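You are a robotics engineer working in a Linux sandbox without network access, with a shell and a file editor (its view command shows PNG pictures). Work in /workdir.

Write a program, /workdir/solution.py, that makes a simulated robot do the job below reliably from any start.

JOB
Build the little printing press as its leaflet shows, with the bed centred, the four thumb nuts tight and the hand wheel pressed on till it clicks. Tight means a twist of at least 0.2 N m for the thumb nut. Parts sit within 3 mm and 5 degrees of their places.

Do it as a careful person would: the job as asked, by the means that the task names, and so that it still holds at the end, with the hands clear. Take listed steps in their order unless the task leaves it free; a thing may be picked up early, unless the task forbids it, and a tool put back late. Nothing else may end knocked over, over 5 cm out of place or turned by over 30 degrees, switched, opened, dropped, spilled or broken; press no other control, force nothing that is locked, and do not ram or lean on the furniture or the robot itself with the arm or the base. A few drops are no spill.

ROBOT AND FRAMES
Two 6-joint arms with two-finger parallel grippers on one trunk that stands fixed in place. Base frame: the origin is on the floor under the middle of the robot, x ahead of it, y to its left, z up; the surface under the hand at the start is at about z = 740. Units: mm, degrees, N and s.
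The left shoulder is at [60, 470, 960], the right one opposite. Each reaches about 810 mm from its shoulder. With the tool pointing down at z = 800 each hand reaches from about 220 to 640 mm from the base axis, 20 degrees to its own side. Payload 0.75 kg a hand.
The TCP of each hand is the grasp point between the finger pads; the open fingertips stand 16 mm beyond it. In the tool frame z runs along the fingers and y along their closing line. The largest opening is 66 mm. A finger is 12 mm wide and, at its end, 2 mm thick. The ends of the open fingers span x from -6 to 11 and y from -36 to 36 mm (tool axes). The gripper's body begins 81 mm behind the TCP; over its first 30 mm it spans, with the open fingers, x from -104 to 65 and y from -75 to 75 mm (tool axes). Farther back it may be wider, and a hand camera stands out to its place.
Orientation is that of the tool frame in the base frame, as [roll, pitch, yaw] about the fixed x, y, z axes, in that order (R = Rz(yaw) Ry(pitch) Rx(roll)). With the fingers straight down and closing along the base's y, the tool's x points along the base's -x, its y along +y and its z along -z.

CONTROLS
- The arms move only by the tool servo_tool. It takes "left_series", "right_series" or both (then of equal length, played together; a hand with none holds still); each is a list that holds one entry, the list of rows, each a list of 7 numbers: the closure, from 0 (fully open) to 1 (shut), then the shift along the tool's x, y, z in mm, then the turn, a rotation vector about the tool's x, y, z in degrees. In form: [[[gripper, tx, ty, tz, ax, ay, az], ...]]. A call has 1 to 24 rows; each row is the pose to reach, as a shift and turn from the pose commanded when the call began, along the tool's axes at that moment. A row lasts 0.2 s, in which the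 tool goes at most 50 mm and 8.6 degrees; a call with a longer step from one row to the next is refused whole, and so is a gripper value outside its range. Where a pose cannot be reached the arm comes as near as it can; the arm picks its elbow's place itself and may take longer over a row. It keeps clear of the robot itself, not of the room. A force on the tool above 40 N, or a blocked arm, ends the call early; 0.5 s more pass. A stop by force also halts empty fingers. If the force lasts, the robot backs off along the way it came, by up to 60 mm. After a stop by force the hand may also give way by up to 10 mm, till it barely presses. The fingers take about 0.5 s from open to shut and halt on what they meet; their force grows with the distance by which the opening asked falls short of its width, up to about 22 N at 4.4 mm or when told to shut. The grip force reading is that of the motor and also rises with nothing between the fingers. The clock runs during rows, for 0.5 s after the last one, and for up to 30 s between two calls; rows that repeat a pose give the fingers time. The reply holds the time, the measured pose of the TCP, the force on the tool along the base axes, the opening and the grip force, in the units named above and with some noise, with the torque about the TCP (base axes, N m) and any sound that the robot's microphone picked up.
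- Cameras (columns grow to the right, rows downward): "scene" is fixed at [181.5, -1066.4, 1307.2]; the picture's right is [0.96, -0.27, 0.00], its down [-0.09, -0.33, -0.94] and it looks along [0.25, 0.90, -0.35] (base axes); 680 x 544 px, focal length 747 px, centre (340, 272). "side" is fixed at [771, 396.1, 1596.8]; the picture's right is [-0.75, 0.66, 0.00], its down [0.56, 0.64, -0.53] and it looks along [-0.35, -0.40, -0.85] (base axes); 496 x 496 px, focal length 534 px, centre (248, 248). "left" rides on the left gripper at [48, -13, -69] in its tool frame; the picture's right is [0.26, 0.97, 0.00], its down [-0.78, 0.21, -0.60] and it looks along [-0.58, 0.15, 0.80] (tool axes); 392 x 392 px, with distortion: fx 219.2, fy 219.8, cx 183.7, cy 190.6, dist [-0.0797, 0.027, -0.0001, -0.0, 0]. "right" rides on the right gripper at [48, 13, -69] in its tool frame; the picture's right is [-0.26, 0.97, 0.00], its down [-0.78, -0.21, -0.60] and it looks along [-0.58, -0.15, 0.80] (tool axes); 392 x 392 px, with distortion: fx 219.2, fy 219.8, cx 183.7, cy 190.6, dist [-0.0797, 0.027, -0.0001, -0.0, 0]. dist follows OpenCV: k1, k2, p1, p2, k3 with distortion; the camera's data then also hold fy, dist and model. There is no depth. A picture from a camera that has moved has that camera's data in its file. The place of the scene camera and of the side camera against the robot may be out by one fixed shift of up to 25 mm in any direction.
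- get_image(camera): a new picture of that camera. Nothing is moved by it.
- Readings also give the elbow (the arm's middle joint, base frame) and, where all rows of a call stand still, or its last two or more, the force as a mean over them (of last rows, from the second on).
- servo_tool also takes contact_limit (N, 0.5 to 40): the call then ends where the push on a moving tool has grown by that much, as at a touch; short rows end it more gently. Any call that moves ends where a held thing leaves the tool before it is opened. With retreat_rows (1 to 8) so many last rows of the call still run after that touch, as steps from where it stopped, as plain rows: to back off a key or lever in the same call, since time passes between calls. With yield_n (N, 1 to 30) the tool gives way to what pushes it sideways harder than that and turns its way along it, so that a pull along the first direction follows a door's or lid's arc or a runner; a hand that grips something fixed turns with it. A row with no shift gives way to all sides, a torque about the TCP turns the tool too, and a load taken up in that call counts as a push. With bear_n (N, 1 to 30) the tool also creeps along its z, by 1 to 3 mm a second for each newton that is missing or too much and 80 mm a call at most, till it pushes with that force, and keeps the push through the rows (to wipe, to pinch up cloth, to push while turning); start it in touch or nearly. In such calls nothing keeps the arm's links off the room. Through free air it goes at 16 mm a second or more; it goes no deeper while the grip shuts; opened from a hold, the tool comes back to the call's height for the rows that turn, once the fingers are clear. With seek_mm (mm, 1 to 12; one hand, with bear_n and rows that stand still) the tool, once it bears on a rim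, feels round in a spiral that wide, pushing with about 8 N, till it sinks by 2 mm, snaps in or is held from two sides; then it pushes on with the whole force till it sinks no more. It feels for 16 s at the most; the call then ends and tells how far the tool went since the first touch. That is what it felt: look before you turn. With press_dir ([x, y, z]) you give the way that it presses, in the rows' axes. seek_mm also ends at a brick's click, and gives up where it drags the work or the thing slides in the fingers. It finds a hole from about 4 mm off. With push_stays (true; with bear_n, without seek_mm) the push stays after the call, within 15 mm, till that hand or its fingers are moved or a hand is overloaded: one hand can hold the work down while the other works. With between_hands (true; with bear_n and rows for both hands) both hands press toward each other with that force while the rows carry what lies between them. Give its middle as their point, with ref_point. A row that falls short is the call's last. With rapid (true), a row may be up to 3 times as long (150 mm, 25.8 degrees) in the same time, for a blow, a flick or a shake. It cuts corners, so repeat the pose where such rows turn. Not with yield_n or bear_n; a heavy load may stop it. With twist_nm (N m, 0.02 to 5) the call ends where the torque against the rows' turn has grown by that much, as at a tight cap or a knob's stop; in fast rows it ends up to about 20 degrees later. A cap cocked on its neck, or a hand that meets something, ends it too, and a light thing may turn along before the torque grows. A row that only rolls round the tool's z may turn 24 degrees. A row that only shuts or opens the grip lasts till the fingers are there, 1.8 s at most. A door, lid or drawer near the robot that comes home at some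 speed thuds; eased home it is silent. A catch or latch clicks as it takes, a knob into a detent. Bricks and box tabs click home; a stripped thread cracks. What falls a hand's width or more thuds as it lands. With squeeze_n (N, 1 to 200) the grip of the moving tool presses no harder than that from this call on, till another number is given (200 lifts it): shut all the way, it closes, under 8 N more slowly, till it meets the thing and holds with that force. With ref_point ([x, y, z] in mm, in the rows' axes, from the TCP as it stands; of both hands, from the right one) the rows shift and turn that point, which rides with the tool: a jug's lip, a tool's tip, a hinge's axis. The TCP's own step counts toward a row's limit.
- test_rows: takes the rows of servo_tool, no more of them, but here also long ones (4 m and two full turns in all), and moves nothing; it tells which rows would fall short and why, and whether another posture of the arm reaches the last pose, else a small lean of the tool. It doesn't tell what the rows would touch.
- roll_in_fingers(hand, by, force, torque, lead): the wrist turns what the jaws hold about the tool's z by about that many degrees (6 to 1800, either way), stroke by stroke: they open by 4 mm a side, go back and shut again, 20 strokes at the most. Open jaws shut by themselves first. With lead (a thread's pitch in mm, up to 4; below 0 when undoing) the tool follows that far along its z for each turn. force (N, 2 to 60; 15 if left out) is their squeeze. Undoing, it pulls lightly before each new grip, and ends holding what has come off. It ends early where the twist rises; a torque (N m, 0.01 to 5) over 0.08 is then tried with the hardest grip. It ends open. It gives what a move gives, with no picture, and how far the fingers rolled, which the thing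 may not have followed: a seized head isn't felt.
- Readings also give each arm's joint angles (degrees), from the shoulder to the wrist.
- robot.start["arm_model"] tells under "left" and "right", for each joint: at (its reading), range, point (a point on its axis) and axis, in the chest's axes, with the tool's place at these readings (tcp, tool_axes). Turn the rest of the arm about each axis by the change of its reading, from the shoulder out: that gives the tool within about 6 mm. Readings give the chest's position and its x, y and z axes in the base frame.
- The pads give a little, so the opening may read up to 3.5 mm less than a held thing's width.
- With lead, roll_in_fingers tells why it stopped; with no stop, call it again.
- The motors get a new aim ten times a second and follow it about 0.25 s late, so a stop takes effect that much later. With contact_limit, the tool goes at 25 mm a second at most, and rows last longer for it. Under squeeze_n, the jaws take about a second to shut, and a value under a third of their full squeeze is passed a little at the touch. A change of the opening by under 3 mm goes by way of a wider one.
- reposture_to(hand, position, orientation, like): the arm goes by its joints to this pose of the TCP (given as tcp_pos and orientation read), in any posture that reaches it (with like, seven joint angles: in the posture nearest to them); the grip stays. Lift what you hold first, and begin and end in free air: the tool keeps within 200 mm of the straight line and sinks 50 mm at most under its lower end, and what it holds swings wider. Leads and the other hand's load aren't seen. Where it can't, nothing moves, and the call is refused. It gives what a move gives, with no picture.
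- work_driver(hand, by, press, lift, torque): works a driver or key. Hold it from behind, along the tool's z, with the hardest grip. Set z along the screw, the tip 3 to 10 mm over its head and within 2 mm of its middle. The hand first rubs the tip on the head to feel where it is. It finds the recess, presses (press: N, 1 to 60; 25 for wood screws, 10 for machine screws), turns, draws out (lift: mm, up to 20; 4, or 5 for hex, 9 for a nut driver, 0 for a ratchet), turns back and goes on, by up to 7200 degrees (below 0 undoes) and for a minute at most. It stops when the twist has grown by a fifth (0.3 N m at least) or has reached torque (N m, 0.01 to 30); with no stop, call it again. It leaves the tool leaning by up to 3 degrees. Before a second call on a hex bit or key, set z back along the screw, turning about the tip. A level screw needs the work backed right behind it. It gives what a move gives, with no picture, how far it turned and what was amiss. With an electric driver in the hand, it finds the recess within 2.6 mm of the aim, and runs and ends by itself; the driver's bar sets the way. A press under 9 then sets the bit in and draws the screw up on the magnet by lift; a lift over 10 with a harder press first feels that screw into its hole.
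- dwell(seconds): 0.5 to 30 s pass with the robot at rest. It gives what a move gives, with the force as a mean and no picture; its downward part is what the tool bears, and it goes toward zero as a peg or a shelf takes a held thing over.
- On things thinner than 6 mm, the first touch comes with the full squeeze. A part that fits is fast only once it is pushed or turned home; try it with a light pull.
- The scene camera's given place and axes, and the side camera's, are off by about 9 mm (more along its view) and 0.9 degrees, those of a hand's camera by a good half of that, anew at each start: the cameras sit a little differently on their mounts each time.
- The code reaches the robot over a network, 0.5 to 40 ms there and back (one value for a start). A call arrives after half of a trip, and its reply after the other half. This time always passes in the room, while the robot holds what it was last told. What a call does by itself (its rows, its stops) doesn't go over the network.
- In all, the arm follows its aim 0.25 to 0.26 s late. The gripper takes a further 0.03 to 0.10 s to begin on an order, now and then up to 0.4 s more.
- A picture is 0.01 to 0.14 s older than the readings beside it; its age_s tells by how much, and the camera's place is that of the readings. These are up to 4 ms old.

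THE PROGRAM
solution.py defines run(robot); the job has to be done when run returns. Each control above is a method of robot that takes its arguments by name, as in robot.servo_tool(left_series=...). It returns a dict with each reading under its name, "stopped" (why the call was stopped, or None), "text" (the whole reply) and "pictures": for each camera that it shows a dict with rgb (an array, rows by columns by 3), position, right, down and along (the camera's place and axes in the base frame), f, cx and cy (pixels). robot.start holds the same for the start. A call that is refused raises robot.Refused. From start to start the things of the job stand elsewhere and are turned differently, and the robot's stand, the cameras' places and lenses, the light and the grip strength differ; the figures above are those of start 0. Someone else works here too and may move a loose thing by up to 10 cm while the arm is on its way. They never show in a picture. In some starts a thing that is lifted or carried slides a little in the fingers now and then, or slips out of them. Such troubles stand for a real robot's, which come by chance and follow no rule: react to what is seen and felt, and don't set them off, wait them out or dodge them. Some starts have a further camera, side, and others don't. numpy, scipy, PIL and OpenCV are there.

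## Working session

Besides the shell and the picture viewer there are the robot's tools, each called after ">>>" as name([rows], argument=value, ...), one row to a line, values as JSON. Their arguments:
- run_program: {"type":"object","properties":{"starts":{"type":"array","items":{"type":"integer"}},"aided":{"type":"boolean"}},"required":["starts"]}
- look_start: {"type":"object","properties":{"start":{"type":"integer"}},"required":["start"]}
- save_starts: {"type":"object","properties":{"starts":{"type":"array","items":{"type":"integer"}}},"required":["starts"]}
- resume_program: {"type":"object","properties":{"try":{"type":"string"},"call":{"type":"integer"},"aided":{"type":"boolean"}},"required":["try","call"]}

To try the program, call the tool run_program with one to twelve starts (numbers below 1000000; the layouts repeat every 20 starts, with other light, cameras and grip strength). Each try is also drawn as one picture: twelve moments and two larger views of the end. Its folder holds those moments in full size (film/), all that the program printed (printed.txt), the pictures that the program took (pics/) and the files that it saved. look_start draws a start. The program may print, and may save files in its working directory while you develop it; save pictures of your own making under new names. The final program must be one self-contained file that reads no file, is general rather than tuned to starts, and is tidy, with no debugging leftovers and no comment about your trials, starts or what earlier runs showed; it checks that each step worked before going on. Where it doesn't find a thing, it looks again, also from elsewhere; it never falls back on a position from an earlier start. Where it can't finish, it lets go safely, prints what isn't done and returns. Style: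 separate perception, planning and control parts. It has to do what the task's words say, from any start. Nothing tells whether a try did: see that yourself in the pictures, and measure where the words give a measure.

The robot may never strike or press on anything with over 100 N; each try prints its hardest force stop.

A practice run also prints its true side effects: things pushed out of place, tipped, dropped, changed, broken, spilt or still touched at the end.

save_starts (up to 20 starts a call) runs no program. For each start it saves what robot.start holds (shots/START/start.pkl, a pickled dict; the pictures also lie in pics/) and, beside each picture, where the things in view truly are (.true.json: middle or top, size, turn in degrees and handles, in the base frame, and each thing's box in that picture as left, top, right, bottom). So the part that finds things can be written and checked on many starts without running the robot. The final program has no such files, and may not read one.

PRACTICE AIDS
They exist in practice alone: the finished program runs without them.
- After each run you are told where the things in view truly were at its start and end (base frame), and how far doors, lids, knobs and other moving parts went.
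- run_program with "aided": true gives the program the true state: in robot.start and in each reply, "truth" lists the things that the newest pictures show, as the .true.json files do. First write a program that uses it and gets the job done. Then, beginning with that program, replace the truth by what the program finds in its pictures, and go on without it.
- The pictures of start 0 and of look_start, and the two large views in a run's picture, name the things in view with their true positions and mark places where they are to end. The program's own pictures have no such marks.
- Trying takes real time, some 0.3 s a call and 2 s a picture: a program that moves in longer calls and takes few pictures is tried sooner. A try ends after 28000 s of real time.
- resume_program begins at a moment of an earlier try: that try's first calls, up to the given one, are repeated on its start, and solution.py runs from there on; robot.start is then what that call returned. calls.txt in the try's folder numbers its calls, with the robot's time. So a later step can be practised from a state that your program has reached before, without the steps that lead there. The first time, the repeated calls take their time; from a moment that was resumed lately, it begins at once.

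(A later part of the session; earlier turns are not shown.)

```bash
cd /workdir && wc -l src/*.py && cat mk.sh && cat src/a_core.py
```

```text
  420 src/a_core.py
  555 src/b_vision.py
  191 src/c_plan.py
  154 src/d_arm.py
  224 src/e_hand.py
  193 src/f_job.py
   66 src/y_rec.py
 1803 total
#!/bin/sh
# usage: mk.sh [dev tail]; without one, builds the final program (note(...) lines are dropped)
cd /workdir
cat src/[a-x]_*.py > lib.py
if [ -n "$1" ]; then cat lib.py src/y_rec.py "$@" > solution.py; else grep -v '^ *note(' lib.py > solution.py; fi
python3 -m py_compile solution.py
"""Builds the little printing press with two arms and their hand cameras.

The file has four parts: geometry and the kit's drawings, perception (a filter that fits the drawings to
the pictures and calibrates the arms as it goes), planning (reach, clearance, free places) and control
(moves, grasps and the leaflet's steps). Lengths are in mm, angles in degrees, poses are 4 x 4 matrices.
"""
import collections
import functools
import itertools

import cv2
import numpy as np
from scipy.spatial import ConvexHull
from scipy.spatial.transform import Rotation

HANDS = ("left", "right")
TABLE = 740.0
RAD = np.pi / 180
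AXES = np.eye(3)
X, Y, Z = AXES


class Trouble(Exception):
    """A step did not work out."""


# ======================================================================================================
# Geometry
# ======================================================================================================

def rot(vector):
    return cv2.Rodrigues(np.asarray(vector, float) * RAD)[0]


def rotvec(matrix):
    return Rotation.from_matrix(matrix[:3, :3]).as_rotvec(degrees=True)


def pose(position=(0, 0, 0), axes=AXES):
    result = np.eye(4)
    result[:3, :3], result[:3, 3] = axes, position
    return result


def inverse(frame):
    return pose(-frame[:3, :3].T @ frame[:3, 3], frame[:3, :3].T)


def apply(frame, points):
    return np.asarray(points, float) @ frame[:3, :3].T + frame[:3, 3]


def nudged(frame, step):
    """The frame shifted and turned by a six-vector along its own axes."""
    return frame @ pose(step[:3], rot(step[3:]))


def offset(start, end):
    """The six-vector that nudges start onto end."""
    between = inverse(start) @ end
    return np.r_[between[:3, 3], rotvec(between)]


def shifted(frame, shift):
    return pose(frame[:3, 3] + shift, frame[:3, :3])


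def carried(inner):
    """Maps a small nudge of a frame to the nudge of a frame that rides in it at the pose inner."""
    back = inner[:3, :3].T
    result = np.zeros((6, 6))
    result[:3, :3] = result[3:, 3:] = back
    result[:3, 3:] = back @ np.cross(AXES, inner[:3, 3]).T * RAD
    return result


def unit(vectors):
    return vectors / (np.linalg.norm(vectors, axis=-1, keepdims=True) + 1e-12)


def heading(vector):
    return np.degrees(np.arctan2(vector[1], vector[0]))


def wrapped(angle, period=360):
    return (angle + period / 2) % period - period / 2


def read_pose(reply, hand):
    axes = Rotation.from_euler("xyz", reply[hand + "_orientation"], degrees=True).as_matrix()
    return pose(reply[hand + "_tcp_pos"], axes)


def downward(yaw=0.0, pitch=0.0, roll=0.0):
    """Tool axes with the fingers down; pitch swings their tips forward, away from the camera."""
    return rot(Z * yaw) @ rot(X * roll) @ rot(Y * -pitch) @ np.diag([-1.0, 1, -1])


class Solid:
    """A convex body, kept as its corners and its face planes."""

    def __init__(self, corners):
        self.corners = np.array(corners, float)
        self.planes = np.unique(ConvexHull(self.corners).equations.round(6), axis=0)

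    def distance(self, points):
        return (points @ self.planes[:, :3].T + self.planes[:, 3]).max(-1)

    def blocks(self, eye, points, margin):
        """Whether the body, grown by margin, stands between the eye and each point."""
        height = self.planes[:, :3] @ eye + self.planes[:, 3] - margin
        slope = (points - eye) @ self.planes[:, :3].T
        slope[np.abs(slope) < 1e-9] = 1e-9
        reach = -height / slope
        return np.where(slope < 0, reach, 0).max(1).clip(0) < np.where(slope > 0, reach, 1).min(1).clip(None, 1)


class Body:
    """Several solids, for quick clearance checks."""

    def __init__(self, solids):
        self.corners, self.planes = np.vstack([s.corners for s in solids]), np.vstack([s.planes for s in solids])
        self.firsts = np.cumsum([0] + [len(solid.planes) for solid in solids[:-1]])

    def distance(self, points):
        return np.maximum.reduceat(self.planes[:, :3] @ points.T + self.planes[:, 3:], self.firsts).min()


def cuboid(low, high):
    return Solid(list(itertools.product(*zip(low, high))))


PALE = ("white", "cream")       # colours that show on top faces only: in shade they look like the table


class Shape:
    """A drawing of a thing: its solids, its sharp edges and its round sides, sampled every few mm."""

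    def __init__(self, colour, step=2.5):
        self.colour, self.step, self.solids = colour, step, []
        self.edges = np.zeros((0, 13))     # point, tangent, the two faces' normals, trust
        self.sides = np.zeros((0, 8))      # point on the axis, axis, radius, trust

    def line(self, start, end, face, other, trust=1.0):
        start, end = np.array(start, float), np.array(end, float)
        length = np.linalg.norm(end - start)
        along = (end - start) / length
        margin = min(1.5, length / 2)
        rows = [[*(start + s * along), *along, *face, *other, trust]
                for s in np.linspace(margin, length - margin, max(1, int(length / self.step)))]
        self.edges = np.vstack([self.edges, rows])

    def groove(self, level, half_width, radius):
        """A half-round groove along x in the top or bottom face."""
        normal, angles = np.sign(level) * Z, np.linspace(0, np.pi, 10)[:, None]
        for side in (-1, 1):
            self.line((-half_width, side * radius, level), (half_width, side * radius, level), normal, normal, 0.8)
            arc = (side * half_width, 0, level) + radius * (np.cos(angles) * Y - np.sin(angles) * normal)
            for start, end in zip(arc[:-1], arc[1:]):
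                self.line(start, end, side * X, side * X)

    def box(self, low, high, without=None):
        middle, half, first = np.add(low, high) / 2, np.subtract(high, low) / 2, len(self.edges)
        for i, a, b in itertools.product(range(3), (-1, 1), (-1, 1)):
            along, face, other = AXES[i], a * AXES[i - 1], b * AXES[i - 2]
            centre = middle + (face + other) * half
            self.line(centre - along * half, centre + along * half, face, other)
        if without:
            self.edges = self.edges[[i < first or not without(*e[:3]) for i, e in enumerate(self.edges)]]
        self.solids.append(cuboid(low, high))
        return self

    def ring(self, centre, axis, radius, face, rim, trust=1.0):
        """A circle on a face: the rim of a cylinder, or the mouth of a hole."""
        count = max(14, int(8 * radius / self.step))
        spokes = self.spokes(axis, count)
        normal = np.tile(face * AXES[axis], (count, 1))
        self.edges = np.vstack([self.edges, np.c_[centre + radius * spokes, np.cross(AXES[axis], spokes), normal,
                                                  spokes if rim else normal, np.full(count, trust)]])
        return self

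    def cylinder(self, centre, axis, radius, low, high, trust=1.0, rims=(1, 1)):
        centre, along = np.array(centre, float), AXES[axis]
        for share, level, face in zip(rims, (low, high), (-1, 1)):
            if share:
                self.ring(centre + level * along, axis, radius, face, True, trust * share)
        levels = np.linspace(low + 1.5, high - 1.5, max(1, int((high - low) / self.step)))
        self.sides = np.vstack([self.sides, [[*(centre + s * along), *along, radius, trust] for s in levels]])
        self.solids.append(Solid([centre + s * along + radius * u for s in (low, high) for u in self.spokes(axis, 16)]))
        return self

    @staticmethod
    def spokes(axis, count):
        angles = np.linspace(0, 2 * np.pi, count, endpoint=False)[:, None]
        return np.cos(angles) * AXES[axis - 2] + np.sin(angles) * AXES[axis - 1]

    def body(self):
        return Body(self.solids)

    def skeleton(self):
        """Points spread over the surface, for clearance checks."""
        rounds = [self.sides[::2, :3] + self.sides[::2, 6:7] * np.cross(self.sides[::2, 3:6], s * u)
                  for u in AXES for s in (-1, 1)]
        return np.vstack([self.edges[::2, :3], *(solid.corners for solid in self.solids), *rounds])

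    def outline(self, frame, up):
        """Rows of point, tangent, outward direction, trust and whether the colour may end there. The shape's frame
        and the way up are given in the axes of the camera that sees it."""
        e, eye, up = self.edges, inverse(frame)[:3, 3], up @ frame[:3, :3]
        view = unit(eye - e[:, :3])
        first, second = (e[:, 6:9] * view).sum(1), (e[:, 9:12] * view).sum(1)
        silhouette = np.minimum(first, second) < 0.025
        brim = (np.abs((e[:, 6:9] - e[:, 9:12]) @ up) > 0.9) & (self.colour in PALE)
        outward = e[:, 6:9] + e[:, 9:12]
        trust = e[:, 12] * np.where(outward @ up < -0.9, 0.4, 1)
        outward -= np.outer(outward @ up * (brim & ~silhouette), up)
        rows = [np.c_[e[:, :6], outward, trust, silhouette | brim][np.maximum(first, second) > 0.025]]
        centre, axis, radius = self.sides[:, :3], self.sides[:, 3:6], self.sides[:, 6:7]
        view = eye - centre
        view -= axis * (view * axis).sum(1, keepdims=True)
        lean = np.minimum(radius / (np.linalg.norm(view, axis=1, keepdims=True) + 1e-9), 0.99)
        for sign in (-1, 1):
            normal = lean * unit(view) + sign * np.sqrt(1 - lean ** 2) * np.cross(axis, unit(view))
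            rows.append(np.c_[centre + radius * normal, axis, normal, self.sides[:, 7], np.ones(len(centre))])
        return np.vstack(rows)


# ======================================================================================================
# The kit, as drawn in its leaflet, and the gripper
# ======================================================================================================

PLATE, THREAD_END, STUD_TOP, STUD_X, STUD_Y, REST_Y = 15.0, 105.0, 122.0, 60.0, 28.0, 58.0
STUDS = [(sx * STUD_X, sy * STUD_Y) for sx in (-1, 1) for sy in (-1, 1)]
AXLE_END, AXLE_COLLAR, HUB_FACE = 112.0, 98.0, 12.0


def draw_block(colour, height, grooves):
    top = height / 2
    shape = Shape(colour).box((-9.9, -39.9, -top), (9.9, 39.9, top), lambda x, y, z: abs(y) < 7.5 and np.sign(z) in grooves)
    for y, face in itertools.product((-STUD_Y, STUD_Y), (-1, 1)):
        shape.ring((0, y, face * top), 2, 4.4, face, False, 1.5 if colour == "black" else 2.5)
    for face in grooves:
        shape.groove(face * top, 9.9, 5.6)
    return shape


def draw_rest():
    shape = Shape("grey").box((-9.9, -35.9, -23), (9.9, 35.9, 17), lambda x, y, z: z > 15 and abs(y) > 30)
    for side, (low, high) in ((-1, (-35.9, -32)), (1, (32, 35.9))):
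        shape.box((-9.9, low, 17), (9.9, high, 23), lambda x, y, z: z < 17.1).ring((0, side * 20, -23), 2, 3.3, -1, False)
    return shape


def draw_nut():
    shape = Shape("yellow").cylinder((0, 0, 0), 2, 13.25, -6.1, 6.1)
    return shape.ring((0, 0, 6.5), 2, 3.9, 1, False).ring((0, 0, -6.5), 2, 3.9, -1, False)


def draw_base():
    shape = Shape("green", 4).box((-80, -80, 3), (80, 80, PLATE - 1.6))
    for x, y in STUDS:
        shape.cylinder((x, y, 0), 2, 3.95, PLATE, STUD_TOP - 1, 0.3, (0, 0))
    return shape


def draw_roller(colour, trust, long_end):
    shape = Shape(colour).cylinder((0, 0, 0), 1, 15.9, -29.8, 29.8, trust)
    shape.cylinder((0, 0, 0), 1, 9, -46.3, 46.3, 0.2).cylinder((0, 0, 0), 1, 5, -70.5, 70.5, 0.15, (1, not long_end))
    if long_end:
        shape.cylinder((0, 0, 0), 1, 6, 73, AXLE_COLLAR, 0.15)
        shape.cylinder((0, 0, 0), 1, 4.5, AXLE_COLLAR, AXLE_END - 0.5, 0.15, (0, 1))
    return shape


def draw_wheel():
    shape = Shape("yellow").cylinder((0, 0, 0), 1, 27.1, -6, 6, 0.5)
    return shape.cylinder((0, 0, 0), 1, 10, -HUB_FACE, -6, 1, (1, 0)).ring((0, -HUB_FACE, 0), 1, 4.5, -1, False)


# Every loose part has its origin in its middle, z up and y along its length or axle.
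SHAPES = {
    "base": draw_base(),
    "saddle": draw_block("black", 24, (1,)),
    "spacer": draw_block("white", 45, (-1, 1)),
    "clamp": draw_block("red", 22, (-1,)),
    "rest": draw_rest(),
    "bed": Shape("cream", 3).box((-29, -80, -5.6), (29, 80, 5.6)),
    "nut": draw_nut(),
    "black roller": draw_roller("black", 1, False),
    "silver roller": draw_roller("steel", 0.5, True),
    "wheel": draw_wheel(),
}
COUNTS = {"base": 1, "saddle": 2, "spacer": 2, "clamp": 2, "rest": 2, "bed": 1, "nut": 4,
          "black roller": 1, "silver roller": 1, "wheel": 1}
STANDING = {"base": 0, "saddle": 12, "spacer": 22.5, "clamp": 11, "rest": 23, "bed": 5.6, "nut": 7,
            "black roller": 21.3, "silver roller": 21.3, "wheel": 33}
ROUND = ("black roller", "silver roller", "wheel")      # these start on stands
BLOCKS = ("saddle", "spacer", "clamp", "rest")

# The ways in which a part can lie on the table, as turns from upright; half a turn about z covers all of each.
ON_END, TURNED = X * 90, Z * 180
LIES = {kind: [] for kind in SHAPES} | dict.fromkeys(BLOCKS, [Y * 90, Y * -90, Y * 180, ON_END, -ON_END])
LIES |= {"spacer": [Y * 90, ON_END], "nut": [ON_END], "wheel": [TURNED, ON_END, -ON_END], "silver roller": [TURNED]}
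LIES = {kind: [AXES] + [rot(turn) for turn in turns] for kind, turns in LIES.items()}


def resting_height(kind, axes):
    """The height of a part's middle when it lies on the table with these axes."""
    if axes[2, 2] > 0.9 and kind not in ROUND:
        return STANDING[kind]
    return 0.1 - (SHAPES[kind].body.corners @ axes[2]).min()


TIP = np.array([3.0, 0.0, 16.0])        # middle of the fingertips' ends, in the tool frame
OPENING = 66.0


@functools.lru_cache(64)
def finger_solids(width):
    blade = [(x, y, z) for z, xs, ys in ((16, (-1.9, 8), (0, 1.8)), (-25, (-16.7, 16.2), (4.1, 19.7)),
                                         (-48, (-25, 21), (6.4, 25))) for x in xs for y in ys]
    knuckle = [(x, y, z) for z, xs in ((-40, (-23, 19)), (-52, (-28, 29)), (-64, (-28, 29)), (-85, (-24, 26)))
               for x in xs for y in (6, 25)]
    return [Solid((np.array(piece) + width / 2 * Y) * (1, side, 1)) for piece in (blade, knuckle) for side in (-1, 1)]


def finger_outline(width):
    """Points on the fingers' silhouettes, their tangents, and directions that lead off the finger."""
    lines = (((7.97, 1.74, 16), (16.2, 19.7, -25), (1, 0, 0), np.linspace(0.08, 0.95, 14)),
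             ((7.97, 0, 16), (-1.9, 0, 16), (0, -1, 1), np.linspace(0.25, 0.75, 5)),
             ((-1.9, 0, 16), (-23.84, 6.09, -45), (-0.2, -1, 0), np.linspace(0.08, 0.95, 20)))
    rows = np.array([[*(np.add(a, s * np.subtract(b, a)) + width / 2 * Y), *unit(np.subtract(b, a)), *out, 1, 1]
                     for a, b, out, shares in lines for s in shares])
    return np.vstack([rows, rows * np.r_[np.tile((1, -1, 1), 3), 1, 1]])


class Linkage:
    """An arm's kinematics, with the errors by which the true arm differs from its readings."""

    JOINTS = [0, 1, 3, 4, 5, 6]
    OFFSETS, SAG, SHOULDER, LENGTHS, PLAY, MOUNT = (slice(0, 6), slice(6, 9), slice(9, 15), slice(15, 17),
                                                    slice(17, 23), slice(23, 29))
    SPREAD = np.array([0.7, 0.7, 0.7, 1.5, 2.5, 2.5, 0.3, 0.3, 0.3, 3, 3, 3, 0.2, 0.2, 0, 1, 1,
                       0.04, 0.04, 0.05, 0.08, 0.08, 0.08, 5, 5, 5, 0.35, 0.35, 0.35])
    SIZE = len(SPREAD)

    def __init__(self, start, hand):
        model = start["arm_model"][hand]
        chest = pose(start["chest position"], np.array(start["chest axes"]).T)
        self.home = np.array(model["at"])[self.JOINTS]
        self.limits = np.array(model["range"])[self.JOINTS]
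        self.points = apply(chest, np.array(model["point"])[self.JOINTS])
        self.axes = unit(np.array(model["axis"])[self.JOINTS]) @ chest[:3, :3].T
        self.tool = chest @ pose(model["tcp"], Rotation.from_matrix(np.array(model["tool_axes"]).T).as_matrix())
        self.shoulder = self.points[1]
        self.wrist = apply(inverse(self.tool), self.points[4])
        self.hand, self.errors = hand, np.zeros(self.SIZE)
        self.read(start)

    def read(self, reply):
        """Takes the joint angles, refined by the tool's finer reading, and the opening from a reply."""
        rough = np.array(reply[self.hand + "_joint angles"])[self.JOINTS]
        fine = self.solve(read_pose(reply, self.hand), rough, true=False)
        self.angles, self.width = rough if fine is None else fine, reply[self.hand + "_gripper_width"]

    def links(self, angles, errors=None):
        """The tool's pose, and the joints' points and axes."""
        frame, points, axes = np.eye(4), [], []
        if errors is not None:
            frame = nudged(pose(self.shoulder), errors[self.SHOULDER]) @ pose(-self.shoulder)
        for i, (point, axis, turn) in enumerate(zip(self.points, self.axes, angles - self.home)):
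            if errors is not None and i in (2, 3):
                frame = frame @ pose(unit(point - self.points[i - 1]) * errors[self.LENGTHS][i - 2])
            points.append(frame[:3, :3] @ point + frame[:3, 3])
            axes.append(frame[:3, :3] @ axis)
            turned = rot(axis * turn)
            frame = frame @ pose(point - turned @ point, turned)
        return frame @ self.tool, np.array(points), np.array(axes)

    def true_tool(self, angles, errors=None):
        errors = self.errors if errors is None else errors
        tool, points, axes = self.links(angles)
        bent = angles + errors[self.OFFSETS] + errors[self.PLAY]
        for sag, joint, arm, usual in zip(errors[self.SAG], (1, 2, 4), (500, 350, 200), (1, 1, 0)):
            lever = (points[4] + tool[:3, 3]) / 2 - points[joint]
            bent[joint] += sag * (2 * (lever[0] * axes[joint, 1] - lever[1] * axes[joint, 0]) / arm - 2 * usual)
        return self.links(bent, errors)[0]

    def jacobian(self, angles):
        """The tool's shift and turn, in base axes, for a degree of each joint."""
        tool, points, axes = self.links(angles)
        return np.vstack([np.cross(axes, tool[:3, 3] - points).T * RAD, axes.T])

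    def solve(self, target, angles, true=True):
        """The joint readings near the given ones that bring the tool to the target, or None."""
        angles = np.array(angles, float)
        for _ in range(30):
            tool = self.true_tool(angles) if true else self.links(angles)[0]
            miss = np.r_[target[:3, 3] - tool[:3, 3], rotvec(target[:3, :3] @ tool[:3, :3].T)]
            if np.abs(miss).max() < 0.003:
                return angles
            step = np.linalg.lstsq(self.jacobian(angles), miss, rcond=1e-6)[0]
            angles += step * min(1, 25 / np.abs(step).max())
            angles[2] = max(angles[2], 14)
        return None

    def stretch(self, tool):
        """How far the wrist is from the shoulder with the tool at this pose."""
        return np.linalg.norm(apply(tool, self.wrist) - self.shoulder)

    def sensitivity(self, angles):
        """The nudge of the true tool for a unit of each error."""
        tool = self.true_tool(angles)
        result = np.zeros((6, self.SIZE))
        for i in range(self.PLAY.start):
            result[:, i] = offset(tool, self.true_tool(angles, self.errors + 0.01 * np.eye(self.SIZE)[i])) / 0.01
        result[:, self.PLAY] = result[:, self.OFFSETS]
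        return result
```

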